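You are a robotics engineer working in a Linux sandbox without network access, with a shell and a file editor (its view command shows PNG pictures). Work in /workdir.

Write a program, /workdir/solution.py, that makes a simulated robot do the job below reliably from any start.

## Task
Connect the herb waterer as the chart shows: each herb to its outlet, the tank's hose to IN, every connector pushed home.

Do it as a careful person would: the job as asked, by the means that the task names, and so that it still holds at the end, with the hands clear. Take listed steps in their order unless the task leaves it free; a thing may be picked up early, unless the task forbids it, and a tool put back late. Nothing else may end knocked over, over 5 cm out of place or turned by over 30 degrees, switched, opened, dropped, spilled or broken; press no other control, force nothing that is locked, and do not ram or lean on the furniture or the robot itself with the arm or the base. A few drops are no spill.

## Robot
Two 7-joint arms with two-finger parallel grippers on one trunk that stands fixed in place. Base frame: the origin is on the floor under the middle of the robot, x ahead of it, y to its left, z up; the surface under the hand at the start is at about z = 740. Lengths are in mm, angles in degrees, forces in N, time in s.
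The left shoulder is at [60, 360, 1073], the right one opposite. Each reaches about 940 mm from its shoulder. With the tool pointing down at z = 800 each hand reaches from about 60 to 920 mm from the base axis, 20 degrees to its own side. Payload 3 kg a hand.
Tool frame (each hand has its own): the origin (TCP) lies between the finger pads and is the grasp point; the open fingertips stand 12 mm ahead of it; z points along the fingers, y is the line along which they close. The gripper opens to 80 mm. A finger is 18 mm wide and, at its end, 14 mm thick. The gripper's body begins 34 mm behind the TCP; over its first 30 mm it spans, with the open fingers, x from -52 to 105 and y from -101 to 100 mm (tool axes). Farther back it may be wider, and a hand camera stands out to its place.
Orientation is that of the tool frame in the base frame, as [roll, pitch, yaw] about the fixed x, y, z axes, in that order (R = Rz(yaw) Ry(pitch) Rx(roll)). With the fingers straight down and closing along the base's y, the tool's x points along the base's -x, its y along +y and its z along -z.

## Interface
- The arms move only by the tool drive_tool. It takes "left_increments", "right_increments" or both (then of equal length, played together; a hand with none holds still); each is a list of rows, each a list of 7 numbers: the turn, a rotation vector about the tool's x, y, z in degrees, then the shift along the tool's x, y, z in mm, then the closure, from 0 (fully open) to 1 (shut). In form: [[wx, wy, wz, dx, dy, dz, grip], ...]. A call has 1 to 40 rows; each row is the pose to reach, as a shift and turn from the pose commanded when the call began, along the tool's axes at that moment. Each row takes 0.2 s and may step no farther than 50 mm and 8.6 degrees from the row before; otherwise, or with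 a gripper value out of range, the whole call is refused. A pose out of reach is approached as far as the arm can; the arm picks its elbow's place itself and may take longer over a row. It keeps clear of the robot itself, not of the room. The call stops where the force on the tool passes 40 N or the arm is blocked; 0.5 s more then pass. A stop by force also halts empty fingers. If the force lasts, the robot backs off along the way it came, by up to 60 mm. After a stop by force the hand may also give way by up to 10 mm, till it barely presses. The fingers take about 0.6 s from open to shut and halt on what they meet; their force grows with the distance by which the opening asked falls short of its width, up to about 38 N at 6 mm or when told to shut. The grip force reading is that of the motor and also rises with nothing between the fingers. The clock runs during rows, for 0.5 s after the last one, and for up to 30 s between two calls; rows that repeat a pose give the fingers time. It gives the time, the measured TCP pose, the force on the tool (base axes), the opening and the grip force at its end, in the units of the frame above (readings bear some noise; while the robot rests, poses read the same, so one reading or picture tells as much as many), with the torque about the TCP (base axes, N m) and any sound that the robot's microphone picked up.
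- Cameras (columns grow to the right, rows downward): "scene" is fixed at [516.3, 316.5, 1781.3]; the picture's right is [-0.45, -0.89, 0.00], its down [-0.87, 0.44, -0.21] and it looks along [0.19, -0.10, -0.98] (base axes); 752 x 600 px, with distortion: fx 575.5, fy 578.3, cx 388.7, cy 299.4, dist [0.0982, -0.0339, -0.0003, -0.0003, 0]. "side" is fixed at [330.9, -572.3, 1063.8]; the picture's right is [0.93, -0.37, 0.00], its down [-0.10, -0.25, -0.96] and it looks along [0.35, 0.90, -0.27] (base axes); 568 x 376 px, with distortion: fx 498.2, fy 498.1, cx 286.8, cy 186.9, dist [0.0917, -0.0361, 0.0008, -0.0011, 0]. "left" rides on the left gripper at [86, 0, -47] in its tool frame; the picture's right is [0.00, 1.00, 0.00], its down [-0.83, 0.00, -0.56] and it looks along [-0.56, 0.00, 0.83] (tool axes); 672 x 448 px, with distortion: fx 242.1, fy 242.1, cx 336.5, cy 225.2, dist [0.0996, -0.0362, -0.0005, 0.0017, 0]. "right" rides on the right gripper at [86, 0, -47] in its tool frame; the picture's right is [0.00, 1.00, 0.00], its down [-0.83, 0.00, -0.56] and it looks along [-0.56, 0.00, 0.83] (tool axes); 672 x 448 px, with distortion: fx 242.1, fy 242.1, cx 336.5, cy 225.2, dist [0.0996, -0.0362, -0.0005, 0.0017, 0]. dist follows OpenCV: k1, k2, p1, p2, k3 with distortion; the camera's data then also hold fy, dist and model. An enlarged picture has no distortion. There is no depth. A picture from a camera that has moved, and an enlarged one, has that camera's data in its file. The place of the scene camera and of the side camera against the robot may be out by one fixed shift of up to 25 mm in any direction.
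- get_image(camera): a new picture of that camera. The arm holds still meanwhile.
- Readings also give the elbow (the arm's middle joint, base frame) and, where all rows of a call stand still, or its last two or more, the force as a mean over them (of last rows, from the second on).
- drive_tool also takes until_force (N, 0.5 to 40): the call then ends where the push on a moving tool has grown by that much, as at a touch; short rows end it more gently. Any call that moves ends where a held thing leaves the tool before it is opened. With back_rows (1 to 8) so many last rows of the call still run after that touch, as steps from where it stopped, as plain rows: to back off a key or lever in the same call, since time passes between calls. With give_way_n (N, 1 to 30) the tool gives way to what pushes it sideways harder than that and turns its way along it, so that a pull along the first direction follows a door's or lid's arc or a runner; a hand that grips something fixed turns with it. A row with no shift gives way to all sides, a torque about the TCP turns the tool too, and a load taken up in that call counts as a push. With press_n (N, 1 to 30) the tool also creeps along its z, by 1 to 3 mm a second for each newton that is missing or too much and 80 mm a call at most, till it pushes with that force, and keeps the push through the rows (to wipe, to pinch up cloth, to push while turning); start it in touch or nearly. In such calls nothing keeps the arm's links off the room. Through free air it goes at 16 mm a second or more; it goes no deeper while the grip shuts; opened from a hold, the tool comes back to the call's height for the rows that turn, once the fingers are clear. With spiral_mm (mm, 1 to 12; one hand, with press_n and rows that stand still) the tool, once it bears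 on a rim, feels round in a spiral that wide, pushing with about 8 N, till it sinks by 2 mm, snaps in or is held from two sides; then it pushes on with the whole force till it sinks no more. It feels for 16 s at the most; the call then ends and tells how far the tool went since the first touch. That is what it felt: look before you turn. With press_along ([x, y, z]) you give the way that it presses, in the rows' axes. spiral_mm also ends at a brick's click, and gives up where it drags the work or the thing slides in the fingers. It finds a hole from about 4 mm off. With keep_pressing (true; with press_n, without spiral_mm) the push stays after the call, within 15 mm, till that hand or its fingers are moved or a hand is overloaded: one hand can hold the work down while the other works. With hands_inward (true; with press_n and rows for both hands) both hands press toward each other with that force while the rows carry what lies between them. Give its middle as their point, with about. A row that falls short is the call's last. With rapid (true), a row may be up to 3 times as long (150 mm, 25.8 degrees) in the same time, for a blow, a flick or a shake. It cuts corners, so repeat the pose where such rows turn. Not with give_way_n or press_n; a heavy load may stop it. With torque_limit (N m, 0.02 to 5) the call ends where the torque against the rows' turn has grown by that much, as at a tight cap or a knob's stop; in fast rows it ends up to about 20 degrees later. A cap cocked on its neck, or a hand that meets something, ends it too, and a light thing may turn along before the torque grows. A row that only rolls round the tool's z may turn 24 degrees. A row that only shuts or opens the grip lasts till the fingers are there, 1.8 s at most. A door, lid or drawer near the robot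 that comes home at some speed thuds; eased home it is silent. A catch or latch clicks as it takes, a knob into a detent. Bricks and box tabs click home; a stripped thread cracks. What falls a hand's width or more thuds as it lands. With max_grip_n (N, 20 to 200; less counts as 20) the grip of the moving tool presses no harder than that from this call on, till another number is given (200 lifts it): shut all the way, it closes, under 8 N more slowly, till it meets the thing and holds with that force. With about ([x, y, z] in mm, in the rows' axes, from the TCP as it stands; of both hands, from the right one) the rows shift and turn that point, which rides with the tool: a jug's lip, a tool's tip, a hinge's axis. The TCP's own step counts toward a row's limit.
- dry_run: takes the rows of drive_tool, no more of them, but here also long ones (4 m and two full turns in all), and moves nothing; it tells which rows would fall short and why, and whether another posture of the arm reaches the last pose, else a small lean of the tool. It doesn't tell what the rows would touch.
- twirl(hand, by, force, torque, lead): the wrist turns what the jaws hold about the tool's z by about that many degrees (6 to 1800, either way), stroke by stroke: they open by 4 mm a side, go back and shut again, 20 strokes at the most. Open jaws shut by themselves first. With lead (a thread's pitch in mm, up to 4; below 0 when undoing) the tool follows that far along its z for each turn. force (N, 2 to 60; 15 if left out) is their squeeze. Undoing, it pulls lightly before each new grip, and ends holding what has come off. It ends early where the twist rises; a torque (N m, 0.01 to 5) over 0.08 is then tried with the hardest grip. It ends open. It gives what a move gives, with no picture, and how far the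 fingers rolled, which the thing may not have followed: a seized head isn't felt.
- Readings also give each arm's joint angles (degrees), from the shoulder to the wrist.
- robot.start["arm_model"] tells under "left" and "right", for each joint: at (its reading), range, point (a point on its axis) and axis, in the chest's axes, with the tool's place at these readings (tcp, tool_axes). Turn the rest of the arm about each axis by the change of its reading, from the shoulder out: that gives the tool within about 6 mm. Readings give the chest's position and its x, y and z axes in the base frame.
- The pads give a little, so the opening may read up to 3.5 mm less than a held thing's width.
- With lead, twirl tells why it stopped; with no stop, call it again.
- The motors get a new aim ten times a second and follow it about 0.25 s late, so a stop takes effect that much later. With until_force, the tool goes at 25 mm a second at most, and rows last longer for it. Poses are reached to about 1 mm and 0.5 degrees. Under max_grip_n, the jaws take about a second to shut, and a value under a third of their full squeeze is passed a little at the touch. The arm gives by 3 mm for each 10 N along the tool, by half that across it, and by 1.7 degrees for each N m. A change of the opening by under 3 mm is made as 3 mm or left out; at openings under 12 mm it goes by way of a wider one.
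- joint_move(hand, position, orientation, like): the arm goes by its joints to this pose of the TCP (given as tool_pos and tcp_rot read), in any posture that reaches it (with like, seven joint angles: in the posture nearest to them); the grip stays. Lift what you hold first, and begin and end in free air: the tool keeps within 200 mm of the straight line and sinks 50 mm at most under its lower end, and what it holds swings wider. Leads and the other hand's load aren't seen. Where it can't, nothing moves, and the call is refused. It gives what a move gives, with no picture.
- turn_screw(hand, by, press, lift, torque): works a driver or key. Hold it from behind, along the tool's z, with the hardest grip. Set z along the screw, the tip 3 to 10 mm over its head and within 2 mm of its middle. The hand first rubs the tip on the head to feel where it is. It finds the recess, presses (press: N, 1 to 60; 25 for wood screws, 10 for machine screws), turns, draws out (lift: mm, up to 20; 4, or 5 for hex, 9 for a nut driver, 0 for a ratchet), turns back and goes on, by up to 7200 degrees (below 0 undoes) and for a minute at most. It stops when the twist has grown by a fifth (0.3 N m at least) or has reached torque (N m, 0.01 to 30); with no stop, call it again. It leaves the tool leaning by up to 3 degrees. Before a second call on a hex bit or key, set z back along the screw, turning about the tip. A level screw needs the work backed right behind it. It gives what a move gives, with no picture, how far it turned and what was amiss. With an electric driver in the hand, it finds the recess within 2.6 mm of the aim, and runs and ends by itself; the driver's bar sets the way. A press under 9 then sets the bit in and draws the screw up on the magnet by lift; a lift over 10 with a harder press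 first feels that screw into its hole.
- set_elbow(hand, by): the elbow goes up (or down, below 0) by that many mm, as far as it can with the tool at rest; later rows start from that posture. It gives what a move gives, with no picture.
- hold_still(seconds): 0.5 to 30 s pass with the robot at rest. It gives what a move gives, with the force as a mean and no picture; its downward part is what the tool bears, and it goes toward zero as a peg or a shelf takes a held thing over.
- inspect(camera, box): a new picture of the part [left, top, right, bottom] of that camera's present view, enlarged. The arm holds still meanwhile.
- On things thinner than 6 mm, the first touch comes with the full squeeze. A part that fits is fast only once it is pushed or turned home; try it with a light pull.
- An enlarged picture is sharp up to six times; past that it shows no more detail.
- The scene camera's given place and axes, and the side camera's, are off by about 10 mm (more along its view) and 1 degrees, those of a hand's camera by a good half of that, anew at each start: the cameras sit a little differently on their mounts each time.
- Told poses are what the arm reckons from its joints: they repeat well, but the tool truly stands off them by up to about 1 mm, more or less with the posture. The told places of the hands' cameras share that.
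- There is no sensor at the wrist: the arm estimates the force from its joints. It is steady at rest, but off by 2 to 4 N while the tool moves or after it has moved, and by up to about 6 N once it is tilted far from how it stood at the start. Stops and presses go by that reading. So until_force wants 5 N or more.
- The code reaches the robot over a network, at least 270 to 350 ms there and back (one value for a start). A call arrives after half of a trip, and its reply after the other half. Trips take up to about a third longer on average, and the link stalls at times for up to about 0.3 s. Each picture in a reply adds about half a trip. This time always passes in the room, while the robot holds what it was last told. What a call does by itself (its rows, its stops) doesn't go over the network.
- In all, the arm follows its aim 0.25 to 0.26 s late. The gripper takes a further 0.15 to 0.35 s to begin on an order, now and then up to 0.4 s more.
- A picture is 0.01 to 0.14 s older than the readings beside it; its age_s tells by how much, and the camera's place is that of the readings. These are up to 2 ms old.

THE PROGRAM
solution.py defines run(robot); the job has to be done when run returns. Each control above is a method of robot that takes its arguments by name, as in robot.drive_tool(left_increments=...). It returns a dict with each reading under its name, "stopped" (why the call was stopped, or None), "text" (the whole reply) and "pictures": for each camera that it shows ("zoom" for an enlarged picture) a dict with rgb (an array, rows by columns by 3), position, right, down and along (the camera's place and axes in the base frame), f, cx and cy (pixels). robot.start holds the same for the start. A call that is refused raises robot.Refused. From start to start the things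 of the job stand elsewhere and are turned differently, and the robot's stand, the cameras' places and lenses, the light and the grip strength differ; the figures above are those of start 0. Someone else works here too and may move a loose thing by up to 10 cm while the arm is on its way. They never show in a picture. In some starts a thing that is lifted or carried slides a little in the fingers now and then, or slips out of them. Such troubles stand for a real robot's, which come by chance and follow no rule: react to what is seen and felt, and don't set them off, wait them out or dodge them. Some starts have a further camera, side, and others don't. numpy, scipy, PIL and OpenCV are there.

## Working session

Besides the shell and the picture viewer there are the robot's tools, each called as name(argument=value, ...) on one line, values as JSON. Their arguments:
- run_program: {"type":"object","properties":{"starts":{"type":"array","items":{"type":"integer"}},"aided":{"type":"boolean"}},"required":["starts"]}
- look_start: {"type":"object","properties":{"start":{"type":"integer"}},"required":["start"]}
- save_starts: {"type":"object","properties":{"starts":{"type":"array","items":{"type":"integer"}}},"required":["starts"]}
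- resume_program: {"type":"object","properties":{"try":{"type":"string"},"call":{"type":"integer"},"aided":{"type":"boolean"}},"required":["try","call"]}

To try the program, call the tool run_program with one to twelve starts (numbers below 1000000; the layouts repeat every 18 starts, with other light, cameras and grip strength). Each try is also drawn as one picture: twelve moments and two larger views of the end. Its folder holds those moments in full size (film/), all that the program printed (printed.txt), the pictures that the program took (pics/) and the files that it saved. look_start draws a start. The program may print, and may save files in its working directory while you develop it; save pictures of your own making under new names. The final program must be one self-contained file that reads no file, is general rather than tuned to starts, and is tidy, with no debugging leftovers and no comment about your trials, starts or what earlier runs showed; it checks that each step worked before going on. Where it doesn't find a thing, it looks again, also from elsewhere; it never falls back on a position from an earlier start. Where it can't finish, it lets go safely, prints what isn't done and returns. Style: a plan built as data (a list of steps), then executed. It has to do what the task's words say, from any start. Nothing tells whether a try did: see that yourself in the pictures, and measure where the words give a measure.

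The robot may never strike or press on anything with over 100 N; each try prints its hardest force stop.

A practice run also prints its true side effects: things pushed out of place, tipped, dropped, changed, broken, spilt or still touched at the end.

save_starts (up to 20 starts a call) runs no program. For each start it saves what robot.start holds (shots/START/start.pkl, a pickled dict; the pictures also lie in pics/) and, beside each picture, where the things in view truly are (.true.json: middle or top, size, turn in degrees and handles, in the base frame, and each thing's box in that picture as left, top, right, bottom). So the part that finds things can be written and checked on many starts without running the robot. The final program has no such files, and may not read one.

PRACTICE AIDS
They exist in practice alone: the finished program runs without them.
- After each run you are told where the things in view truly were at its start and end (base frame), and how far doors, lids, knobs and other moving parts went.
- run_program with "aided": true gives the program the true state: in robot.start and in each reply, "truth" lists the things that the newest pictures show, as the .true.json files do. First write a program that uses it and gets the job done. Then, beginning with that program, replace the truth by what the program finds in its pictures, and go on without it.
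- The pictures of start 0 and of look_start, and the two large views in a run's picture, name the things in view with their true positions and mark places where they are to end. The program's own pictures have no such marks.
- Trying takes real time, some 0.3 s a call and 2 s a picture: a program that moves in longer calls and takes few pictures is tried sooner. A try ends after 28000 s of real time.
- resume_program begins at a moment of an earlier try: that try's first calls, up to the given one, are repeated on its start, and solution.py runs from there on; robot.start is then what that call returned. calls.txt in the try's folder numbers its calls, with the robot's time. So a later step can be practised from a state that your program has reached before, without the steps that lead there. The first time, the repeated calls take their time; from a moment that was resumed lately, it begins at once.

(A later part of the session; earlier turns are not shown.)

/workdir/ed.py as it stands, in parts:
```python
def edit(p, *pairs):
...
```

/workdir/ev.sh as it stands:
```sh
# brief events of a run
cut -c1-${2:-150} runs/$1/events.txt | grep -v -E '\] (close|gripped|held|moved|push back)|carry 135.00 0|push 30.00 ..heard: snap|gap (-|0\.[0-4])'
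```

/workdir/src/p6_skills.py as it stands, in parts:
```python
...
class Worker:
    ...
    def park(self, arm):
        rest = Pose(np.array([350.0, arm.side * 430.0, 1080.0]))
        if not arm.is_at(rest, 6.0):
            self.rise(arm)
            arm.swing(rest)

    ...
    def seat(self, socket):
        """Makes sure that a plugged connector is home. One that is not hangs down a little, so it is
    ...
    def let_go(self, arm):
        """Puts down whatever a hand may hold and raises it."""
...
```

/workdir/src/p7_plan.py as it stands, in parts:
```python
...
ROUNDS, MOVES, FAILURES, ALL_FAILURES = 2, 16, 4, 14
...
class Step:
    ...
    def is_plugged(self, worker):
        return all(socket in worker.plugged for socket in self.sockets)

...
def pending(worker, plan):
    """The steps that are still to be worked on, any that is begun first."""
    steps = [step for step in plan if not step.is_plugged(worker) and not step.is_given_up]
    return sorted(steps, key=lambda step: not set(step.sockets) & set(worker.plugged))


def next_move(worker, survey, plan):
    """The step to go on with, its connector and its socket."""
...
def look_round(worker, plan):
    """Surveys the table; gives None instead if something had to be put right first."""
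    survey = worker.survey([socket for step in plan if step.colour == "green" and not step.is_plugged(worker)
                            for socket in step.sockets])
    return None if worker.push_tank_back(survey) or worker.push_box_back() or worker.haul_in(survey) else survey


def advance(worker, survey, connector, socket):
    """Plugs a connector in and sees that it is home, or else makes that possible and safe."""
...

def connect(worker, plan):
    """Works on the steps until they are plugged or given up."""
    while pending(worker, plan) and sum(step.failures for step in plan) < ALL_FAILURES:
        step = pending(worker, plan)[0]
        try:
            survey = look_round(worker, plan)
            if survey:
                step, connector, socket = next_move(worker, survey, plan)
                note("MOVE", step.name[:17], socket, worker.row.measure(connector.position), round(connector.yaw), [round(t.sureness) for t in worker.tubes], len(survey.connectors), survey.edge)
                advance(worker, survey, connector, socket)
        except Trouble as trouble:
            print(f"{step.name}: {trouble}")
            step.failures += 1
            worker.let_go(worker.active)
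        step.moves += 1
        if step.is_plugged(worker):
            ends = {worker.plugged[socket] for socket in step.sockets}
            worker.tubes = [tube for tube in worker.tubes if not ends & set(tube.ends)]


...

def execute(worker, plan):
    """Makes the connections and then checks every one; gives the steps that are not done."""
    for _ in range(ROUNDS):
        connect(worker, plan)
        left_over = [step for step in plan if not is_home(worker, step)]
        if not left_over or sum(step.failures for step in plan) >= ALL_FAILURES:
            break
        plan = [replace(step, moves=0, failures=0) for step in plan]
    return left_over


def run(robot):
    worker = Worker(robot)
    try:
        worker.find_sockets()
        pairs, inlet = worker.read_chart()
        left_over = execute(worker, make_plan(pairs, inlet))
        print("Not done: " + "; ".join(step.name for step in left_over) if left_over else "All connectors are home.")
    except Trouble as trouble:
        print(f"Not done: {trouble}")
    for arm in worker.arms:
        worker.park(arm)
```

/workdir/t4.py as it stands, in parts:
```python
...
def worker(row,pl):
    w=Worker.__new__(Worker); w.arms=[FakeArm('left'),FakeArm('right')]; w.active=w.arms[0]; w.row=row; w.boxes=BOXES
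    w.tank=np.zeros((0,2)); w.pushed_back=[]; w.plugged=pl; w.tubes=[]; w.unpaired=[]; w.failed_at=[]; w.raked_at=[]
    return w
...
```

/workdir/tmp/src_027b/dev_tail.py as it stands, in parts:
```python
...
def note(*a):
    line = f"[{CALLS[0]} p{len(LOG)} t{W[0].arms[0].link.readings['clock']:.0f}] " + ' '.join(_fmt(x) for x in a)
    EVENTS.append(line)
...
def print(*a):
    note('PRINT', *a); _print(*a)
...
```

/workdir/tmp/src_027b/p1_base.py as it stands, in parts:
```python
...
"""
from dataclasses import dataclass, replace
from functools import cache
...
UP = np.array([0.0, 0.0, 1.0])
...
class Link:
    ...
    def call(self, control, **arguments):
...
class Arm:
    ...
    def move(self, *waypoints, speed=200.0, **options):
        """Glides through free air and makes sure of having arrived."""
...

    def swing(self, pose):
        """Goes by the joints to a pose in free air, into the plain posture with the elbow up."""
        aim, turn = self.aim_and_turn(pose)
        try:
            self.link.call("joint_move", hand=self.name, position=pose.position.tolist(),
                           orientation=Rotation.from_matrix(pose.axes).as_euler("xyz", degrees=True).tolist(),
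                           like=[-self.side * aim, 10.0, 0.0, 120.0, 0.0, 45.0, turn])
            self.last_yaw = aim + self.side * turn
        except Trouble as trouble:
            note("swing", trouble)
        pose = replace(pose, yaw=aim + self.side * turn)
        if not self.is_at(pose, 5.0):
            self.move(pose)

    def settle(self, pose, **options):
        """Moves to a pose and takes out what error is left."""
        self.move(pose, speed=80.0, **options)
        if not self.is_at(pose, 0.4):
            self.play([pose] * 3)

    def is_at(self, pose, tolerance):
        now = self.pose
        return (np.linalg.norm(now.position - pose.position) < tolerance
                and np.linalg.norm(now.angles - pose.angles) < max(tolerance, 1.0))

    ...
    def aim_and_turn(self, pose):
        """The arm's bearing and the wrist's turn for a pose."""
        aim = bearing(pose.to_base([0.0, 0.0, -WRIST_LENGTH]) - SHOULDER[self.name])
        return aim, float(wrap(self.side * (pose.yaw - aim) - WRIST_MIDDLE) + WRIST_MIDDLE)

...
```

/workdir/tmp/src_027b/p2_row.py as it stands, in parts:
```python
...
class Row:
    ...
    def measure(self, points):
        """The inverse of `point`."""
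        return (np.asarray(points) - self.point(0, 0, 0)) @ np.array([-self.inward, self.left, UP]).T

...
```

```bash
cd /workdir && python - <<'E'
import re,glob
n=0;bad=[]
for f in sorted(glob.glob('runs/02[1-7]*/trace.txt')):
    for l in open(f):
        m=re.match(r'(\d+) t\S+ (\S+) (left|right) (\[.*?\]) (\[.*?\]) .*J(\[.*?\]) E(\[.*?\])',l)
        if not m: continue
        if m.group(2).startswith('_counted<call<swing') or re.match(r'(call<)?swing',m.group(2)):
            n+=1
            J=eval(m.group(6))
            if abs(J[2])>50: bad.append((f.split('/')[1],m.group(1),m.group(3),m.group(4),m.group(5),J,m.group(7)))
print(n,len(bad))
for b in bad[:40]: print(*b)
E
```

```text
1584 68
021_start1 153 right [427.8, -231.7, 909.8] [180.0, 19.8, 86.5] [-57.4, -67.1, 88.2, 147.1, 55.2, 66.5, 78.3] [-26.9, -71.1, 1198.1]
021_start1 277 right [480.7, -186.7, 910.2] [179.9, 12.0, 92.3] [113.3, 36.8, -85.4, 140.6, 35.8, 47.9, 87.8] [59.1, -149.1, 1321.8]
021_start1 371 left [511.5, 359.5, 909.5] [-179.8, 28.1, -98.7] [99.5, 53.4, -84.5, 145.1, 41.3, 40.2, 62.9] [98.1, 91.1, 1254.8]
021_start1 575 left [542.3, 430.2, 909.3] [-179.9, 27.9, -70.7] [79.7, 54.5, -80.9, 132.2, 34.8, 53.2, 83.4] [188.0, 114.1, 1246.0]
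021_start4 14 left [526.3, 191.8, 880.0] [-154.7, 8.8, -171.7] [-31.0, 12.9, 51.7, 145.5, 50.1, 11.2, -23.5] [197.1, 366.0, 1370.0]
021_start4 77 left [628.9, 83.9, 910.0] [-180.0, 39.9, -176.2] [81.4, 36.5, -50.3, 129.4, 21.3, -3.8, 26.7] [157.1, 142.0, 1296.1]
021_start4 262 right [475.8, -212.6, 909.7] [179.9, 27.7, 88.0] [113.4, 55.8, -84.9, 137.5, 36.7, 58.8, 90.8] [29.9, -84.0, 1244.9]
021_start4 300 left [473.3, 381.6, 909.7] [-179.9, 27.8, -91.8] [103.2, 55.4, -87.9, 150.3, 43.3, 43.4, 65.4] [79.9, 86.1, 1250.1]
021_start4 329 left [499.7, 453.7, 910.2] [-179.9, 28.0, -88.2] [86.9, 39.0, -85.5, 147.8, 20.7, 32.3, 75.9] [153.0, 160.9, 1315.0]
021_start4 388 left [509.5, 382.5, 910.1] [179.9, 27.8, -84.3] [94.5, 58.4, -85.0, 141.2, 42.5, 50.2, 71.6] [119.9, 81.1, 1232.0]
021_start4 434 right [518.7, -227.9, 910.3] [179.9, 27.8, 94.0] [102.8, 40.0, -78.5, 135.3, 17.7, 47.5, 96.5] [91.0, -132.1, 1305.1]
021_start4 476 left [534.8, 453.1, 910.2] [-179.7, 28.0, -77.9] [79.9, 52.6, -81.4, 136.5, 35.1, 46.0, 74.9] [186.1, 120.1, 1255.0]
024_start114 477 right [492.3, -154.5, 909.8] [179.9, 28.2, -170.1] [74.1, 5.1, -57.5, 149.6, -69.2, -0.8, 77.2] [147.1, -309.1, 1384.0]
024_start114 688 right [393.0, -192.9, 877.4] [-157.2, -15.2, 132.1] [78.5, 8.6, -53.9, 142.2, 14.8, 60.5, 57.6] [143.9, -280.2, 1378.0]
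024_start114 693 right [417.4, -129.0, 885.0] [-178.6, 17.9, 110.7] [127.3, 42.8, -83.4, 145.0, 38.4, 45.8, 81.2] [-8.9, -134.0, 1298.0]
024_start114 702 right [413.1, -121.3, 910.1] [180.0, 19.9, 117.3] [-44.8, -28.2, 88.5, 148.2, 14.3, 38.9, 93.2] [13.9, -197.9, 1353.0]
024_start114 714 right [412.3, -121.4, 910.4] [-180.0, 19.8, 118.3] [-44.4, -28.5, 88.2, 148.5, 14.9, 38.6, 91.9] [12.1, -196.9, 1351.9]
024_start114 726 right [413.1, -122.5, 909.6] [179.9, 19.8, 117.2] [-44.9, -28.5, 88.6, 148.3, 15.1, 38.9, 92.6] [13.0, -196.0, 1352.1]
024_start114 738 right [412.0, -120.7, 909.9] [-179.8, 19.9, 116.9] [-45.0, -28.6, 88.8, 148.0, 15.0, 39.5, 93.1] [12.0, -196.0, 1351.1]
024_start114 750 right [413.8, -122.1, 909.7] [-179.9, 20.0, 117.4] [-45.1, -29.1, 88.9, 148.1, 15.6, 39.2, 92.1] [11.1, -194.1, 1350.1]
026_start111 117 left [438.7, 304.8, 910.5] [-179.8, 27.9, -91.7] [-57.8, -31.1, 80.9, 154.9, 6.4, 39.7, 102.2] [48.1, 187.8, 1350.0]
026_start111 146 right [433.7, -270.0, 910.3] [-179.9, 28.1, 94.8] [-54.6, -33.2, 83.1, 153.7, 9.9, 41.7, 101.3] [30.9, -178.1, 1343.0]
026_start111 174 right [489.7, -192.0, 909.8] [179.9, 27.9, 92.7] [112.3, 55.9, -83.3, 134.5, 36.2, 57.7, 88.8] [35.0, -82.1, 1242.0]
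026_start111 216 left [461.2, 286.2, 910.4] [-180.0, 28.0, -86.6] [113.2, 57.9, -88.2, 145.5, 40.3, 55.2, 82.4] [30.0, 80.0, 1239.0]
026_start111 288 left [505.1, 205.7, 910.2] [179.8, 28.0, -95.1] [108.1, 47.7, -80.9, 134.9, 27.2, 51.7, 91.3] [62.0, 103.9, 1276.1]
026_start111 315 left [506.2, 376.4, 910.2] [-179.7, 27.9, -84.0] [95.9, 57.9, -85.3, 141.8, 41.8, 49.9, 73.0] [114.1, 82.1, 1235.0]
026_start111 551 left [515.2, 350.5, 910.7] [180.0, 28.2, -56.3] [89.1, 63.2, -84.8, 129.7, 41.7, 70.9, 98.0] [147.1, 76.0, 1209.0]
026_start111 675 right [526.7, -192.2, 910.2] [-180.0, 27.8, 104.4] [102.9, 37.0, -75.4, 134.2, 12.6, 43.5, 94.3] [92.1, -141.0, 1313.0]
026_start113 94 left [459.1, 411.3, 909.5] [179.8, 28.1, -88.9] [-73.1, -23.2, 77.7, 155.3, -9.9, 32.7, 102.6] [106.1, 232.9, 1370.2]
026_start113 176 left [443.8, 332.0, 909.2] [180.0, 28.1, -88.5] [-62.1, -28.6, 80.4, 154.7, 2.0, 39.1, 104.6] [66.8, 199.1, 1357.0]
026_start113 206 right [463.7, -230.1, 909.1] [-179.8, 28.1, 98.2] [118.4, 58.8, -86.7, 143.7, 41.6, 53.6, 78.1] [2.9, -80.9, 1233.0]
026_start113 235 right [526.2, -239.0, 909.2] [179.9, 27.6, 90.3] [102.9, 56.3, -81.7, 132.1, 36.7, 55.9, 84.8] [78.9, -78.9, 1238.8]
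026_start113 264 left [508.7, 343.8, 909.9] [180.0, 27.9, -86.8] [99.0, 57.5, -84.9, 140.8, 40.9, 50.9, 74.8] [98.8, 80.0, 1235.9]
026_start113 357 left [510.9, 298.0, 909.2] [180.0, 20.1, -85.1] [100.5, 45.8, -84.6, 139.7, 36.2, 49.6, 82.6] [98.1, 117.1, 1288.0]
026_start113 482 left [513.4, 237.3, 909.8] [-179.7, 28.1, -85.0] [104.2, 56.0, -82.4, 132.5, 35.6, 58.6, 90.4] [73.1, 80.0, 1240.9]
026_start124 29 right [443.8, -97.7, 880.4] [154.5, 9.0, 174.8] [-11.6, 7.9, 51.1, 149.1, 72.3, 6.7, -29.7] [166.0, -316.0, 1379.0]
026_start124 101 left [346.7, 319.4, 910.1] [-179.9, 28.0, -88.5] [-23.4, -31.8, 51.5, 169.7, -2.1, 42.9, 114.1] [-27.0, 252.0, 1369.0]
026_start124 130 right [360.0, -228.6, 910.3] [-179.8, 28.0, 96.3] [-36.1, -49.4, 81.8, 159.3, 31.4, 52.0, 93.9] [-79.9, -157.0, 1287.1]
026_start124 189 left [406.1, 339.0, 910.2] [-179.7, 28.1, -92.0] [-47.0, -29.8, 67.5, 162.8, 0.1, 36.5, 103.7] [26.7, 212.8, 1362.9]
026_start124 218 right [425.0, -280.6, 910.6] [-179.9, 28.1, 89.7] [-58.2, -68.1, 89.7, 150.7, 49.8, 61.1, 75.2] [-24.0, -66.8, 1190.9]
```

```bash
cd /workdir && cat > /tmp/e2.py <<'E'
from ed import edit
edit('src/p1_base.py',
 (("    def swing(self, pose):", "    def settle("), '''    def swing(self, pose):
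        """Goes to a pose in free air by the joints, as nearly in the plain posture with the elbow up as may be.
        Where they find no way, they go to a place over it, and the rest of the way is straight."""
        aim, turn = self.aim_and_turn(pose)
        pose = replace(pose, yaw=aim + self.side * turn)
        for higher in (0.0, 60.0):
            with suppress(Trouble):
                self.link.call("joint_move", hand=self.name, position=(pose.position + higher * UP).tolist(),
                               orientation=Rotation.from_matrix(pose.axes).as_euler("xyz", degrees=True).tolist(),
                               like=[-self.side * aim, 10.0, 0.0, 120.0, 0.0, 45.0, turn])
                self.last_yaw = pose.yaw
                break
            note("swing refused", higher)
        if not self.is_at(pose, 5.0):
            self.move(pose)

'''),
 ("from dataclasses import", "from contextlib import suppress\nfrom dataclasses import"))
edit('src/p7_plan.py',
 (("def connect(worker, plan):", "def execute("), '''def recover(worker, step, trouble):
    print(f"{step.name}: {trouble}")
    step.failures += 1
    with suppress(Trouble):
        worker.let_go(worker.active)


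def connect(worker, plan):
    """Works on the steps until they are plugged or given up."""
    while pending(worker, plan) and sum(step.failures for step in plan) < ALL_FAILURES:
        step = pending(worker, plan)[0]
        try:
            survey = look_round(worker, plan)
            if survey:
                step, connector, socket = next_move(worker, survey, plan)
                note("MOVE", step.name[:17], socket, worker.row.measure(connector.position), round(connector.yaw), [round(t.sureness) for t in worker.tubes], len(survey.connectors), survey.edge)
                advance(worker, survey, connector, socket)
        except Trouble as trouble:
            recover(worker, step, trouble)
        step.moves += 1
        if step.is_plugged(worker):
            ends = {worker.plugged[socket] for socket in step.sockets}
            worker.tubes = [tube for tube in worker.tubes if not ends & set(tube.ends)]


def is_home(worker, step):
    """Checks a step's connectors, and pushes one again that has come loose."""
    try:
        for socket in step.sockets:
            if socket in worker.plugged:
                worker.seat(socket)
    except Trouble as trouble:
        recover(worker, step, trouble)
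        return False
    return step.is_plugged(worker)


'''),
 ('''    for arm in worker.arms:
        worker.park(arm)
''','''    for arm in worker.arms:
        with suppress(Trouble):
            worker.park(arm)
'''))
E
PYTHONPATH=. python /tmp/e2.py && sh build.sh && python names.py
```

```text
(no output)
```

run_program(starts=[115,118,121,122], aided=true)

```text
start 115: the program ran to its end; ended at 1502 s after 813 calls; force stops 1, the hardest at 54 N; side effects: none; picture: runs/029_start115/film.png
truly, at the start (base frame, mm): black tube middle [439.0, -22.0, 743.0]; green connector middle [450.0, 274.0, 748.0], turned 166.0 degrees; green connector middle [428.0, -319.0, 748.0], turned 173.0 degrees; black tube middle [489.0, 147.0, 743.0]; green connector middle [484.0, 444.0, 748.0], turned 168.0 degrees; green connector middle [494.0, -150.0, 748.0], turned 176.0 degrees; black tube middle [592.0, -32.0, 744.0]; green connector middle [660.0, 255.0, 748.0], turned -107.0 degrees; green connector middle [556.0, -326.0, 748.0], turned 161.0 degrees; black tube middle [593.0, 125.0, 743.0]; green connector middle [636.0, 419.0, 748.0], turned 133.0 degrees; green connector middle [552.0, -169.0, 748.0], turned 92.0 degrees; black tube middle [599.0, 59.0, 745.0]; green connector middle [647.0, 351.0, 748.0], turned 143.0 degrees; green connector middle [507.0, -219.0, 749.0], turned -120.0 degrees; blue hose middle [612.0, -189.0, 745.0]
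truly, at the end (base frame, mm): black tube middle [557.0, 23.0, 762.0]; green connector middle [667.0, 36.0, 780.0], turned 11.0 degrees; green connector middle [667.0, -135.0, 780.0], turned -142.0 degrees; black tube middle [543.0, 243.0, 757.0]; green connector middle [668.0, 434.0, 780.0], turned 7.0 degrees; green connector middle [667.0, 73.0, 780.0], turned 118.0 degrees; black tube middle [539.0, -68.0, 754.0]; green connector middle [667.0, 111.0, 780.0], turned -89.0 degrees; green connector middle [667.0, -235.0, 780.0], turned -142.0 degrees; black tube middle [595.0, 86.0, 764.0]; green connector middle [667.0, 234.0, 780.0], turned 20.0 degrees; green connector middle [667.0, 149.0, 781.0], turned 16.0 degrees; black tube middle [564.0, 170.0, 754.0]; green connector middle [668.0, 335.0, 780.0], turned 0.0 degrees; green connector middle [667.0, -3.0, 780.0], turned 78.0 degrees; blue hose middle [600.0, -182.0, 756.0]
pot 2 to outlet 5 (from the left): the fingers came down on something
pot 3 to outlet 1 (from the left): the left hand's opening of 0.0 mm shows a bad grip
All connectors are home.

start 118: the program ran to its end; ended at 989 s after 519 calls; force stops 0; side effects: none; picture: runs/029_start118/film.png
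truly, at the start (base frame, mm): black tube middle [442.0, 133.0, 743.0]; green connector middle [448.0, 430.0, 748.0], turned 148.0 degrees; green connector middle [437.0, -164.0, 748.0], turned 169.0 degrees; black tube middle [480.0, 289.0, 744.0]; green connector middle [466.0, 583.0, 748.0], turned 82.0 degrees; green connector middle [550.0, 6.0, 748.0], turned -151.0 degrees; black tube middle [491.0, 83.0, 743.0]; green connector middle [516.0, 377.0, 748.0], turned 172.0 degrees; green connector middle [475.0, -212.0, 748.0], turned 172.0 degrees; black tube middle [588.0, 217.0, 743.0]; green connector middle [622.0, 512.0, 748.0], turned 151.0 degrees; green connector middle [553.0, -77.0, 748.0], turned 144.0 degrees; black tube middle [603.0, 62.0, 743.0]; green connector middle [637.0, 357.0, 748.0], turned 155.0 degrees; green connector middle [568.0, -233.0, 748.0], turned 168.0 degrees; blue hose middle [605.0, -103.0, 745.0]
truly, at the end (base frame, mm): black tube middle [517.0, 46.0, 757.0]; green connector middle [667.0, 136.0, 780.0], turned 37.0 degrees; green connector middle [668.0, -36.0, 780.0], turned -143.0 degrees; black tube middle [535.0, 265.0, 757.0]; green connector middle [668.0, 439.0, 780.0], turned -88.0 degrees; green connector middle [667.0, 98.0, 779.0], turned -93.0 degrees; black tube middle [515.0, 298.0, 758.0]; green connector middle [668.0, 339.0, 780.0], turned 10.0 degrees; green connector middle [667.0, 250.0, 780.0], turned 128.0 degrees; black tube middle [540.0, 359.0, 757.0]; green connector middle [668.0, 539.0, 779.0], turned -38.0 degrees; green connector middle [667.0, 174.0, 780.0], turned -92.0 degrees; black tube middle [539.0, 42.0, 757.0]; green connector middle [667.0, 212.0, 780.0], turned -70.0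 degrees; green connector middle [668.0, -135.0, 780.0], turned 162.0 degrees; blue hose middle [588.0, -113.0, 752.0]
All connectors are home.

start 121: the program ran to its end; ended at 864 s after 461 calls; force stops 0; side effects: none; picture: runs/029_start121/film.png
truly, at the start (base frame, mm): black tube middle [433.0, 231.0, 743.0]; green connector middle [439.0, 528.0, 748.0], turned 167.0 degrees; green connector middle [426.0, -66.0, 748.0], turned 174.0 degrees; black tube middle [499.0, 333.0, 743.0]; green connector middle [514.0, 629.0, 748.0], turned 165.0 degrees; green connector middle [483.0, 36.0, 748.0], turned 173.0 degrees; black tube middle [511.0, 215.0, 743.0]; green connector middle [530.0, 512.0, 748.0], turned 165.0 degrees; green connector middle [493.0, -81.0, 748.0], turned 172.0 degrees; black tube middle [590.0, 349.0, 743.0]; green connector middle [624.0, 645.0, 748.0], turned 160.0 degrees; green connector middle [557.0, 54.0, 748.0], turned 176.0 degrees; black tube middle [578.0, 260.0, 744.0]; green connector middle [567.0, 556.0, 748.0], turned 171.0 degrees; green connector middle [595.0, -36.0, 748.0], turned 173.0 degrees; blue hose middle [627.0, -44.0, 745.0]
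truly, at the end (base frame, mm): black tube middle [518.0, 107.0, 757.0]; green connector middle [667.0, 185.0, 780.0], turned 25.0 degrees; green connector middle [668.0, 14.0, 780.0], turned -162.0 degrees; black tube middle [545.0, 295.0, 757.0]; green connector middle [668.0, 485.0, 780.0], turned 18.0 degrees; green connector middle [668.0, 147.0, 780.0], turned 102.0 degrees; black tube middle [531.0, 287.0, 758.0]; green connector middle [668.0, 385.0, 779.0], turned -28.0 degrees; green connector middle [668.0, 299.0, 780.0], turned -161.0 degrees; black tube middle [540.0, 403.0, 756.0]; green connector middle [668.0, 585.0, 780.0], turned 24.0 degrees; green connector middle [667.0, 223.0, 780.0], turned 177.0 degrees; black tube middle [538.0, 94.0, 756.0]; green connector middle [667.0, 261.0, 780.0], turned 28.0 degrees; green connector middle [668.0, -85.0, 780.0], turned -174.0 degrees; blue hose middle [589.0, -57.0, 753.0]
All connectors are home.

start 122: the program ran to its end; ended at 1003 s after 538 calls; force stops 0; side effects: none; picture: runs/029_start122/film.png
truly, at the start (base frame, mm): black tube middle [350.0, 31.0, 743.0]; green connector middle [356.0, 328.0, 748.0], turned 166.0 degrees; green connector middle [343.0, -266.0, 748.0], turned 174.0 degrees; black tube middle [379.0, 205.0, 743.0]; green connector middle [364.0, 501.0, 748.0], turned 170.0 degrees; green connector middle [394.0, -92.0, 748.0], turned 178.0 degrees; black tube middle [409.0, -56.0, 743.0]; green connector middle [417.0, 241.0, 748.0], turned 165.0 degrees; green connector middle [402.0, -352.0, 748.0], turned 174.0 degrees; black tube middle [479.0, 136.0, 744.0]; green connector middle [484.0, 421.0, 748.0], turned -168.0 degrees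; green connector middle [424.0, -153.0, 748.0], turned 106.0 degrees; black tube middle [458.0, 111.0, 743.0]; green connector middle [424.0, 404.0, 748.0], turned 178.0 degrees; green connector middle [502.0, -179.0, 748.0], turned 174.0 degrees; blue hose middle [512.0, -186.0, 745.0]
truly, at the end (base frame, mm): black tube middle [432.0, -4.0, 760.0]; green connector middle [568.0, 36.0, 780.0], turned 43.0 degrees; green connector middle [567.0, -135.0, 780.0], turned -174.0 degrees; black tube middle [442.0, 239.0, 761.0]; green connector middle [568.0, 433.0, 780.0], turned -12.0 degrees; green connector middle [568.0, 74.0, 780.0], turned 105.0 degrees; black tube middle [430.0, 136.0, 761.0]; green connector middle [568.0, 233.0, 780.0], turned -58.0 degrees; green connector middle [568.0, 150.0, 780.0], turned -176.0 degrees; black tube middle [437.0, 169.0, 754.0]; green connector middle [568.0, 333.0, 780.0], turned 52.0 degrees; green connector middle [568.0, -2.0, 780.0], turned 159.0 degrees; black tube middle [440.0, -57.0, 756.0]; green connector middle [568.0, 112.0, 780.0], turned -61.0 degrees; green connector middle [567.0, -235.0, 780.0], turned 151.0 degrees; blue hose middle [475.0, -194.0, 753.0]
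All connectors are home.
```

```bash
cd /workdir && sh ev.sh 029_start115 170 | head -90; grep -n 'stopped' runs/029_start115/trace.txt | grep -v 'has grown\|grew' | cut -c1-420 | head
```

```text
[56 p31 t80] ORDER 360 [((4, 10), 87), ((8,), 65), ((1, 7), 81), ((6, 9), 240), ((0, 5), 86), ((2, 3), 190)]
[56 p31 t80] MOVE pot 5 to outlet 2 10 [ 122.  -412.1    7.5] 261 [42, 46, 30, 30, 32] 11 279.00
[84 p42 t137] MOVE pot 5 to outlet 2 4 [ 28.5 172.4   7.6] 73 [90, 90, 90, 90, 90] 10 279.00
[84 p42 t137] rake [ 28.9 134.7  15.8] left
[97 p47 t167] MOVE pot 5 to outlet 2 4 [109.2 180.4   7.5] 84 [69, 90, 90, 69, 69] 10 279.00
[119 p53 t217] gap 0.62 [ 0.8 -0.3  0. ]
[122 p53 t224] regrip left [22.9 25.5 46.6] [-0.1 31.1 -0.2] F[-0.5 -0.8  0.3] o14.2
[124 p53 t230] push 33.00 [] [ 0.5 -0.6  0.4] -0.80 [-5.1 -1.3  4.4] [ 0.1  0.  -0. ]
[134 p59 t239] ORDER 248 [((8,), 66), ((1, 7), 129), ((2, 3), 241), ((6, 9), 191), ((0, 5), 132)]
[134 p59 t239] MOVE the tank's hose t 8 [ 66.  -48.7   7.5] 90 [90, 90, 90, 90] 9 279.00
[134 p59 t239] rake [ 50.5 -52.7  19.5] left
[146 p64 t266] ORDER 239 [((8,), 104), ((1, 7), 134), ((2, 3), 240), ((6, 9), 190), ((0, 5), 136)]
[146 p64 t266] MOVE the tank's hose t 8 [137.3 -54.2   7.5] 103 [90, 90, 90, 90] 9 279.00
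[176 p75 t324] ORDER 228 [((1, 7), 134), ((2, 3), 241), ((6, 9), 190), ((0, 5), 137)]
[176 p75 t324] MOVE pot 2 to outlet 5 1 [ 77.9 268.6   7.6] 86 [90, 90, 90, 90] 8 279.00
[176 p75 t324] rake [ 62.7 264.6  19.5] left
[189 p80 t351] ORDER 240 [((1, 7), 147), ((2, 3), 240), ((6, 9), 190), ((0, 5), 139)]
[189 p80 t351] MOVE pot 2 to outlet 5 1 [138.9 274.6   7.6] 100 [90, 64, 58, 58] 8 279.00
[218 p91 t404] MOVE pot 2 to outlet 5 7 [ 168.9 -236.5    7.5] 269 [13, 13, 90, 39] 7 279.00
[218 p91 t404] relay None right 15.70 9.00 0.00 True [ 175.3 -172.3   14.4] [ 205.  -220.     7.5] 250
[224 p91 t424] PRINT pot 2 to outlet 5 (from the left): the fingers came down on something
[233 p96 t434] MOVE pot 2 to outlet 5 7 [ 170.8 -236.9    7.5] 272 [26, 26, 90, 55] 7 279.00
[233 p96 t434] relay None right 20.50 3.00 0.00 False [ 127.9 -249.9   20.4] [ 115.  -270.     7.5] 286.18
[253 p103 t467] MOVE pot 2 to outlet 5 7 [ 212.4 -237.     7.5] 270 [6, 90, 6, 58] 7 280.00
[253 p103 t467] relay None right 20.50 3.00 0.00 False [ 114.6 -265.4   20.3] [ 145.  -270.     7.5] 282.33
[273 p110 t502] MOVE pot 2 to outlet 5 7 [ 213.8 -238.3    7.5] 268 [9, 90, 9, 53] 7 279.00
[273 p110 t502] relay None right 20.50 3.00 0.00 False [ 113.6 -266.5   20.2] [ 115.  -290.     7.5] 285.96
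[293 p117 t534] MOVE pot 2 to outlet 5 7 [ 214.8 -237.9    7.5] 268 [15, 73, 90, 15] 7 280.00
[293 p117 t534] relay None right 20.50 3.00 0.00 False [ 114.1 -288.4   20. ] [ 145.  -270.     7.5] 277.50
[313 p124 t567] MOVE pot 2 to outlet 5 7 [ 215.6 -237.7    7.5] 267 [27, 27, 76, 90] 7 279.00
[313 p124 t567] relay None left 15.70 3.00 0.00 False [ 133.7 -275.6   15.4] [ 155.  -260.     7.5] 259.03
[334 p131 t606] MOVE pot 2 to outlet 5 7 [ 215.6 -237.5    7.5] 267 [52, 90, 74, 52] 7 279.00
[334 p131 t606] relay None left 20.50 3.00 0.00 False [ 150.5 -265.3   20.3] [ 185.  -300.     7.5] 242.80
[354 p138 t643] MOVE pot 2 to outlet 5 7 [ 216.1 -237.5    7.5] 267 [75, 75, 90, 90] 7 279.00
[354 p138 t643] relay None left 15.70 3.00 0.00 False [ 181.6 -299.4   15.9] [ 195.  -320.     7.5] 238.31
[374 p145 t679] MOVE pot 2 to outlet 5 7 [ 215.8 -237.1    7.5] 266 [75, 90, 75, 90] 7 279.00
[374 p145 t679] relay None left 15.70 3.00 0.00 False [ 191.8 -318.4   15.9] [ 175.  -330.     7.5] 236.76
[394 p152 t715] MOVE pot 2 to outlet 5 7 [ 215.8 -237.3    7.5] 267 [76, 90, 76, 90] 7 279.00
[394 p152 t715] relay None left 15.70 3.00 0.00 False [ 167.1 -332.7   15.9] [ 195.  -330.     7.5] 245.54
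[414 p159 t751] MOVE pot 2 to outlet 5 7 [ 215.4 -237.5    7.5] 266 [75, 90, 75, 90] 7 279.00
[414 p159 t751] relay None left 15.70 3.00 0.00 False [ 190.2 -329.7   16. ] [ 215.  -340.     7.5] 216.36
[434 p166 t788] MOVE pot 2 to outlet 5 7 [ 215.7 -237.7    7.5] 266 [75, 90, 75, 90] 7 279.00
[434 p166 t788] relay None right 15.70 -3.00 180.00 False [ 207.6 -352.8   15.5] [ 195.  -370.     7.5] 258.19
[454 p173 t826] MOVE pot 2 to outlet 5 7 [ 216.6 -237.     7.5] 266 [68, 68, 90, 90] 7 279.00
[454 p173 t826] relay None right 15.70 3.00 0.00 False [ 193.6 -370.    16. ] [ 175.  -380.     7.5] 248.64
[473 p180 t861] MOVE pot 2 to outlet 5 7 [ 216.4 -237.4    7.5] 266 [70, 90, 70, 90] 7 279.00
[473 p180 t861] relay None right 15.70 3.00 0.00 False [ 173.  -378.    16.1] [ 195.  -380.     7.5] 251.11
[493 p187 t896] ORDER 121 [((6, 9), 241), ((0, 5), 205), ((2, 3), 161)]
[493 p187 t896] MOVE pot 4 to outlet 4 9 [ 251.9 -405.4    7.5] 266 [71, 71, 90, 90] 7 279.00
[522 p198 t952] MOVE pot 4 to outlet 4 6 [227.5 209.6   7.5] 70 [70, 82, 70, 82] 6 279.00
[552 p209 t1010] ORDER 114 [((0, 5), 204), ((2, 3), 161)]
[552 p209 t1010] MOVE pot 1 to outlet 3 0 [194.4 354.3   7.6] 88 [68, 68, 90] 5 279.00
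[581 p220 t1062] MOVE pot 1 to outlet 3 5 [ 209.8 -128.7    7.7] 269 [21, 21, 79] 4 280.00
[609 p231 t1111] ORDER 58 [((2, 3), 161)]
[609 p231 t1111] MOVE pot 3 to outlet 1 2 [137.3 197.6   7.6] 94 [81, 81] 3 279.00
[609 p231 t1111] relay 2 left 20.50 -4.00 0.00 False [137.5 201.5  20.9] [155.  210.    7.5] 93.58
[617 p233 t1128] PRINT pot 3 to outlet 1 (from the left): the left hand's opening of 0.0 mm shows a bad grip
[626 p238 t1138] ORDER 73 [((2, 3), 173)]
[626 p238 t1138] MOVE pot 3 to outlet 1 2 [145.9 233.1   7.6] 105 [90, 90] 3 278.00
[645 p243 t1180] push 30.00 [] [ 5.4 -0.  -2.2] -0.95 [-0.8 -1.3 -2.4] [ 0.1  0.1 -0. ]
[649 p244 t1185] gap 5.20 [-0.6 -0.5  0. ]
[652 p244 t1192] regrip left [ 25.3 148.2  46.4] [ 0.5 31.  -0.1] F[0.1 0.4 0.3] o14.2
[654 p244 t1199] push 33.00 ['heard: snap'] [ 0.8 -0.5  0.3] -0.30 [-5.4  1.7  3. ] [ 0.  -0.1  0. ]
[664 p250 t1208] MOVE pot 3 to outlet 1 3 [ 151.5 -344.2    7.5] 260 [90, 90] 2 279.00
[664 p250 t1208] rake [ 135.3 -340.2   19.5] right
[677 p255 t1232] MOVE pot 3 to outlet 1 3 [ 178.6 -337.3    7.5] 246 [90, 90] 2 279.00
[712 p264 t1305] gap 0.62 [ 0.8 -0.7  0. ]
[715 p264 t1312] regrip left [ 22.5 248.   46.2] [ 0.5 31.1 -0.1] F[-1.   0.7  0.5] o14.2
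[717 p264 t1318] push 33.00 [] [ 0.8  0.  -0.3] -0.40 [-3.9 -1.3  0.6] [ 0.1  0.1 -0.1]
[749 p277 t1371] MOVE pot 2 to outlet 5 7 [ 209.4 -258.5    7.6] 264 [90] 1 279.00
[812 p294 t1498] PRINT All connectors are home.
38:74 t127.5 shift<push<plug<advance<connect right [658.0, -235.6, 788.0] [179.7, 25.3, 179.6] F[1.0, 0.4, -0.2] o14.1 J[22.9, 36.5, -13.7, 126.0, -20.8, -7.0, 35.1] E[300.0, -280.1, 1279.1] stopped in row 27 (right hand): the force on the tool changed by as much as was asked; the commanded pose now lies on the row's line, as far along as the tool got right joints allow a turn about the tool's z of: [160.0, -290.0] h
63:115 t211.5 shift<push<plug<advance<connect left [667.8, 111.5, 793.2] [179.6, 23.5, 179.8] F[-2.6, -0.3, 0.2] o13.8 J[35.9, 39.9, -14.6, 115.6, -15.1, 4.4, 41.1] E[285.8, 222.0, 1264.0] stopped in row 35 (left hand): the force on the tool changed by as much as was asked; the commanded pose now lies on the row's line, as far along as the tool got left joints allow a turn about the tool's z of: [290.0, -140.0] heard
71:124 t230.4 shift<push<seat<advance<connect left [658.3, 111.6, 787.5] [179.7, 27.2, 179.5] F[-5.1, -1.3, 4.4] o14.1 J[41.4, 41.2, -20.5, 118.3, -19.3, -2.1, 47.6] E[279.0, 206.0, 1260.0] stopped in row 22 (left hand): the force on the tool changed by as much as was asked; the commanded pose now lies on the row's line, as far along as the tool got left joints allow a turn about the tool's z of: [300.0, -140.0] stop
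97:166 t315.0 shift<push<plug<advance<connect right [667.1, -50.5, 793.6] [-179.7, 28.6, -180.0] F[-5.1, -2.8, 2.5] o13.8 J[66.3, 52.5, -34.8, 107.7, 49.2, 7.6, 0.4] E[220.0, -111.0, 1211.1] stopped in row 34 (right hand): the force on the tool changed by as much as was asked; the commanded pose now lies on the row's line, as far along as the tool got right joints allow a turn about the tool's z of: [130.0, -300.0] h
123:208 t395.9 shift<push<plug<advance<connect left [667.0, 334.7, 792.3] [-179.7, 28.8, -179.8] F[-4.0, -0.7, -0.3] o13.8 J[0.7, 36.3, 7.1, 127.5, 28.0, -14.1, -23.5] E[313.1, 347.0, 1279.0] stopped in row 37 (left hand): the force on the tool changed by as much as was asked; the commanded pose now lies on the row's line, as far along as the tool got left joints allow a turn about the tool's z of: [300.0, -200.0] he
133:224 t424.1 play<glide<take<relay<move_aside right [505.0, -85.5, 758.3] [179.8, 11.9, -76.9] F[0.1, -1.5, 3.6] o27.8 J[15.8, 31.6, 14.4, 131.7, 16.0, 15.1, -90.5] E[279.0, -277.0, 1300.1] stopped in row 5 (right hand): the force on the tool changed by as much as was asked; the commanded pose now lies on the row's line, as far along as the tool got right joints allow a turn about the tool's z of: [240.0, -170.0] s
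320:512 t941.2 shift<push<plug<advance<connect right [658.8, -135.4, 787.6] [-179.7, 27.2, -179.7] F[-0.8, -0.9, 1.3] o14.1 J[-96.4, -69.4, 120.6, 111.6, 96.2, 30.2, -31.9] E[165.0, -59.2, 1145.1] stopped in row 26 (right hand): the force on the tool changed by as much as was asked; the commanded pose now lies on the row's line, as far along as the tool got right joints allow a turn about the tool's z of: [150.0, -18
339:542 t998.6 shift<push<plug<advance<connect left [658.7, 35.6, 788.0] [179.8, 27.8, 179.8] F[-4.2, -0.9, 0.3] o14.1 J[-130.5, -45.2, 157.9, 110.8, -13.4, 3.5, 49.7] E[264.0, 168.8, 1242.2] stopped in row 26 (left hand): the force on the tool changed by as much as was asked; the commanded pose now lies on the row's line, as far along as the tool got left joints allow a turn about the tool's z of: [280.0, -130.0] he
357:571 t1053.1 shift<push<plug<advance<connect left [659.2, 434.4, 788.5] [179.7, 28.3, 180.0] F[-3.8, -2.5, -0.9] o14.1 J[-15.6, 36.3, 7.8, 129.5, 0.0, -13.4, -10.4] E[307.1, 416.8, 1279.0] stopped in row 28 (left hand): the force on the tool changed by as much as was asked; the commanded pose now lies on the row's line, as far along as the tool got left joints allow a turn about the tool's z of: [290.0, -220.0] he
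374:599 t1102.4 shift<push<plug<advance<connect left [659.8, 73.5, 791.5] [179.9, 26.0, 179.6] F[-2.0, -0.2, -0.6] o14.1 J[64.4, 50.0, -33.6, 110.4, 51.9, 8.8, -5.2] E[225.0, 121.9, 1222.9] stopped in row 26 (left hand): the force on the tool changed by as much as was asked; the commanded pose now lies on the row's line, as far along as the tool got left joints allow a turn about the tool's z of: [290.0, -130.0] hear
```

```bash
cd /workdir && cat sv2.py; python sv2.py 029_start115:0,5,7,8,10,11,15,22 ; sed -n 1,181p src/p5_trace.py
```

```text
from dev import *
# usage: sv2.py run:k,k,k run:k ...
ims=[]
for a in sys.argv[1:]:
    name,ks=a.split(':'); r=Run(name);row=Row(r.notes['sockets']);G=groups(r,'overlook')
    g=plane_grid(row.point(-30,540,3),-row.left,-row.inward,1080,350,1.9)
    for k in (map(int,ks.split(',')) if ks else range(len(G))):
        im=mosaic([r.view(i) for i in G[k]],plane_grid(row.point(-30,540,3),-row.left,-row.inward,1080,350,.95))[0]
        im=cv2.resize(im,None,fx=.5,fy=.5,interpolation=cv2.INTER_AREA)
        cv2.putText(im,name[-4:]+':'+str(k),(3,im.shape[0]-6),0,.5,(255,255,0),1);ims.append(im)
save('tmp/a.png',mont(ims,3))


# ------------------------------------------------------------------- tubes

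TUBE_LENGTH, HOSE_LENGTH = 554.0, 400.0
STRIDE = 5.0
TURNS = np.radians([0, -3, 3, -7, 7, -12, 12, -19, 19, -28, 28])
NO_PATH = 90.0


def thin_out(points, ways, costs):
    """The states of a search to go on with: the cheapest, but not so many from one place that a
    bundle of tubes could crowd out the branches that leave it."""
    def cells(states, size, angle):
        return np.round(np.column_stack([points[states, :2] / size, ways[states] / angle])).astype(np.int64) @ [1 << 32, 1 << 16, 1]

    order = np.argsort(costs)
    order = order[costs[order] < costs[order[0]] + 25]
    order = order[np.sort(np.unique(cells(order, 1.5, 0.1), return_index=True)[1])]
    regions = cells(order, 8.0, 0.5)
    grouped = np.argsort(regions, kind="stable")
    ranks = np.empty(len(order))
    ranks[grouped] = np.arange(len(order)) - np.searchsorted(regions[grouped], regions[grouped])
    return order[np.argsort(costs[order] + 0.7 * ranks)[:700]]


def spread_along(survey, likeness, start):
    """A beam search along the tube behind a connector. It pays for leaving the black and for bending,
    and yields its places, bearings (in radians), costs and history at each stride."""
    raised = start.position[2] - survey.row.table - TUBE_RADIUS
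    places = start.point(TAIL)[None, :2] + np.outer([0, -1.5, 1.5], heading(start.yaw + 90)[:2])
    ways, costs, history = np.full(3, np.radians(start.yaw + 180)), np.zeros(3), []
    falling_for, height = 20.0 + 2.8 * raised, raised
    for count in range(1, int((TUBE_LENGTH + 45) / STRIDE)):
        lower = raised * (0.5 + 0.5 * np.cos(np.pi * min(count * STRIDE / falling_for, 1.0)))
        stride, height = np.sqrt(STRIDE ** 2 - (height - lower) ** 2), lower
        parents = np.repeat(np.arange(len(ways)), len(TURNS))
        turns = np.tile(TURNS, len(ways))
        ways = ways[parents] + turns
        steps = stride * np.column_stack([np.cos(ways), np.sin(ways)])
        points = np.column_stack([places[parents] + steps, np.full(len(ways), survey.row.table + TUBE_RADIUS + height)])
        halfway = points - np.column_stack([steps / 2, np.zeros(len(ways))])
        black = sample(likeness, survey.pixels(np.stack([halfway, points]))).mean(axis=0)
        costs = costs[parents] + 2.5 * (1 - black) + 5.0 * turns ** 2
        kept = thin_out(points, ways, costs)
        places, ways, costs = points[kept, :2], ways[kept], costs[kept]
        history.append((points[kept], parents[kept]))
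        yield places, ways, costs, history


def follow_tube(survey, start, goals, likeness):
    """For each goal the cost and the points of the likeliest tube of the known length from the start's
    boot to the goal's."""
    leeway = 4.0 + 0.2 * (start.position[2] - survey.row.table - TUBE_RADIUS)
    best = [(NO_PATH, None)] * len(goals)
    for places, ways, costs, history in spread_along(survey, likeness, start):
        length = len(history) * STRIDE
        for index, goal in enumerate(goals if length >= TUBE_LENGTH - 50 else ()):
            gaps = goal.point(TAIL)[:2] - places
            ahead, beside = gaps @ goal.axis[:2], gaps @ heading(goal.yaw + 90)[:2]
            totals = (costs + (beside / 3) ** 2 + (np.maximum(np.abs(ahead) - 4, 0) / 2) ** 2
                      + (wrap(np.degrees(ways) - goal.yaw) / 20) ** 2 + ((length + ahead - TUBE_LENGTH) / leeway) ** 2)
            if totals.min() < best[index][0]:
                best[index] = (totals.min(), path_to(totals.argmin(), history))
    return best


def first_stretch(survey, connector):
    """The points of the tube or hose behind a connector, as far as can be told without its other end."""
    likeness = survey.middles if connector.colour == "green" else cv2.blur(survey.blue.astype(np.float32), (5, 5))
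    return path_to(0, next(islice(spread_along(survey, likeness, connector), 44, None))[-1])


def hanging_tube(survey, other_ends):
    """The points, from the table's edge on, of the tube that joins one of these ends to a connector
    that is seen to hang over the edge, or None."""
    green = (tint(cv2.GaussianBlur(survey.rgb, (0, 0), 0.7), "green") > 0.05) & survey.beyond
    crowding = cv2.GaussianBlur(green.astype(np.float32), (0, 0), 3.0)
    if crowding.max() < 0.4:
        return None
    hanging = survey.points(np.array(np.unravel_index(crowding.argmax(), crowding.shape)[::-1]))
    least, path = NO_PATH, None
    for end in other_ends:
        for _, ways, costs, history in spread_along(survey, survey.middles, end):
            points = history[-1][0]
            gaps = hanging - points
            totals = (costs - 0.15 * len(history) + np.linalg.norm(gaps, axis=1) / 20
                      + (wrap(np.degrees(np.arctan2(gaps[:, 1], gaps[:, 0]) - ways)) / 40) ** 2)
            totals[survey.row.measure(points)[:, 0] < survey.edge - 5] = np.inf
            if totals.min() < least:
                least, path = totals.min(), path_to(totals.argmin(), history)[::-1]
    return None if path is None else path[survey.row.measure(path)[:, 0] < survey.edge]


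def reach_of(row, one, other, length=TUBE_LENGTH):
    """How far out from the front a tube reaches that bows outward between two points."""
    (out, along, _), (other_out, other_along, _) = row.measure([one, other])
    chord = max(np.hypot(out - other_out, along - other_along), 1.0)
    bulge = 0.43 * np.sqrt(max(length ** 2 - chord ** 2, 0.0)) * abs(along - other_along) / chord
    parts = np.linspace(0, 1, 21)
    return np.max(out + (other_out - out) * parts + 4 * bulge * parts * (1 - parts))


def path_to(state, history):
    path = []
    for points, parents in reversed(history):
        path.append(points[state])
        state = parents[state]
    return np.array(path[::-1])


@dataclass(eq=False)
class Tube:
    """Two connectors that seem joined, how sure that is, and the tube's points from the first on."""
    ends: tuple
    sureness: float
    path: np.ndarray

    @property
    def points(self):
        return np.vstack([self.ends[0].position, self.path, self.ends[1].position])

    def other_end(self, end):
        return self.ends[self.ends[0] is end]

    def path_from(self, end):
        return self.path if end is self.ends[0] else self.path[::-1]


def pairings(indices):
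    """All ways to pair an even number of indices."""
    if not indices:
        return [[]]
    first, rest = indices[0], indices[1:]
    return [[(first, other)] + more for other in rest for more in pairings([k for k in rest if k != other])]


def recognise(earlier, present):
    """For each earlier connector the index of the present one that it is, and how sure that is."""
    def unlikeness(a, b):
        moved = np.linalg.norm(a.position - b.position) / 4 + abs(wrap(a.yaw - b.yaw)) / 12
        return 4.0 * np.log1p(moved ** 2)

    costs = np.array([[unlikeness(a, b) for b in present] + [40.0] * len(earlier) for a in earlier])
    rows, columns = linear_sum_assignment(costs)
    known = {}
    for index, match in zip(rows, columns):
        if match < len(present):
            barred = costs.copy()
            barred[index, match] = 1e3
            known[earlier[index]] = match, barred[linear_sum_assignment(barred)].sum() - costs[rows, columns].sum()
    return known


def find_tubes(survey, ends, expected, earlier_tubes):
    """Pairs the ends by the tubes that are seen now, and by which of them were joined before. Where
    fewer ends are seen than expected, stand-ins take the places of the missing ones."""
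    likeness = survey.middles.copy()
    for connector in survey.connectors:
        likeness = np.maximum(likeness, np.float32(0.6) * cv2.dilate(survey.silhouette(connector), disc_kernel(2)))
    seen, count = len(ends), max(expected, len(ends) + len(ends) % 2)
    costs, paths = np.full((count, count), NO_PATH), {}
    for a, start in enumerate(ends[:-1]):
        for b, (cost, path) in enumerate(follow_tube(survey, start, ends[a + 1:], likeness), a + 1):
            costs[a, b], paths[a, b] = cost, np.zeros((0, 3)) if path is None else path
    costs = 12.0 * np.log1p((costs - min(costs.min(), 35.0)) / 8.0)
    costs[:seen, seen:], costs[seen:] = 8.0, 0.0
    known = recognise([end for tube in earlier_tubes for end in tube.ends], ends) if earlier_tubes and ends else {}
    for tube in earlier_tubes:
        found = sorted(known[end] for end in tube.ends if end in known)
        if found:
            partner = found[1][0] if len(found) == 2 else slice(seen, None)
            costs[found[0][0], partner] -= min(tube.sureness, 20.0 * len(found), *(1.5 * sure for _, sure in found))
    ways = np.array(pairings(list(range(count))))
    totals = costs[ways[..., 0], ways[..., 1]].sum(axis=1)
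    tubes = []
    for a, b in ways[totals.argmin()]:
        if b < seen:
            without = totals[~np.all(ways == (a, b), axis=2).any(axis=1)]
            tubes.append(Tube((ends[a], ends[b]), without.min(initial=totals.min() + NO_PATH) - totals.min(), paths[a, b]))
    return tubes
```

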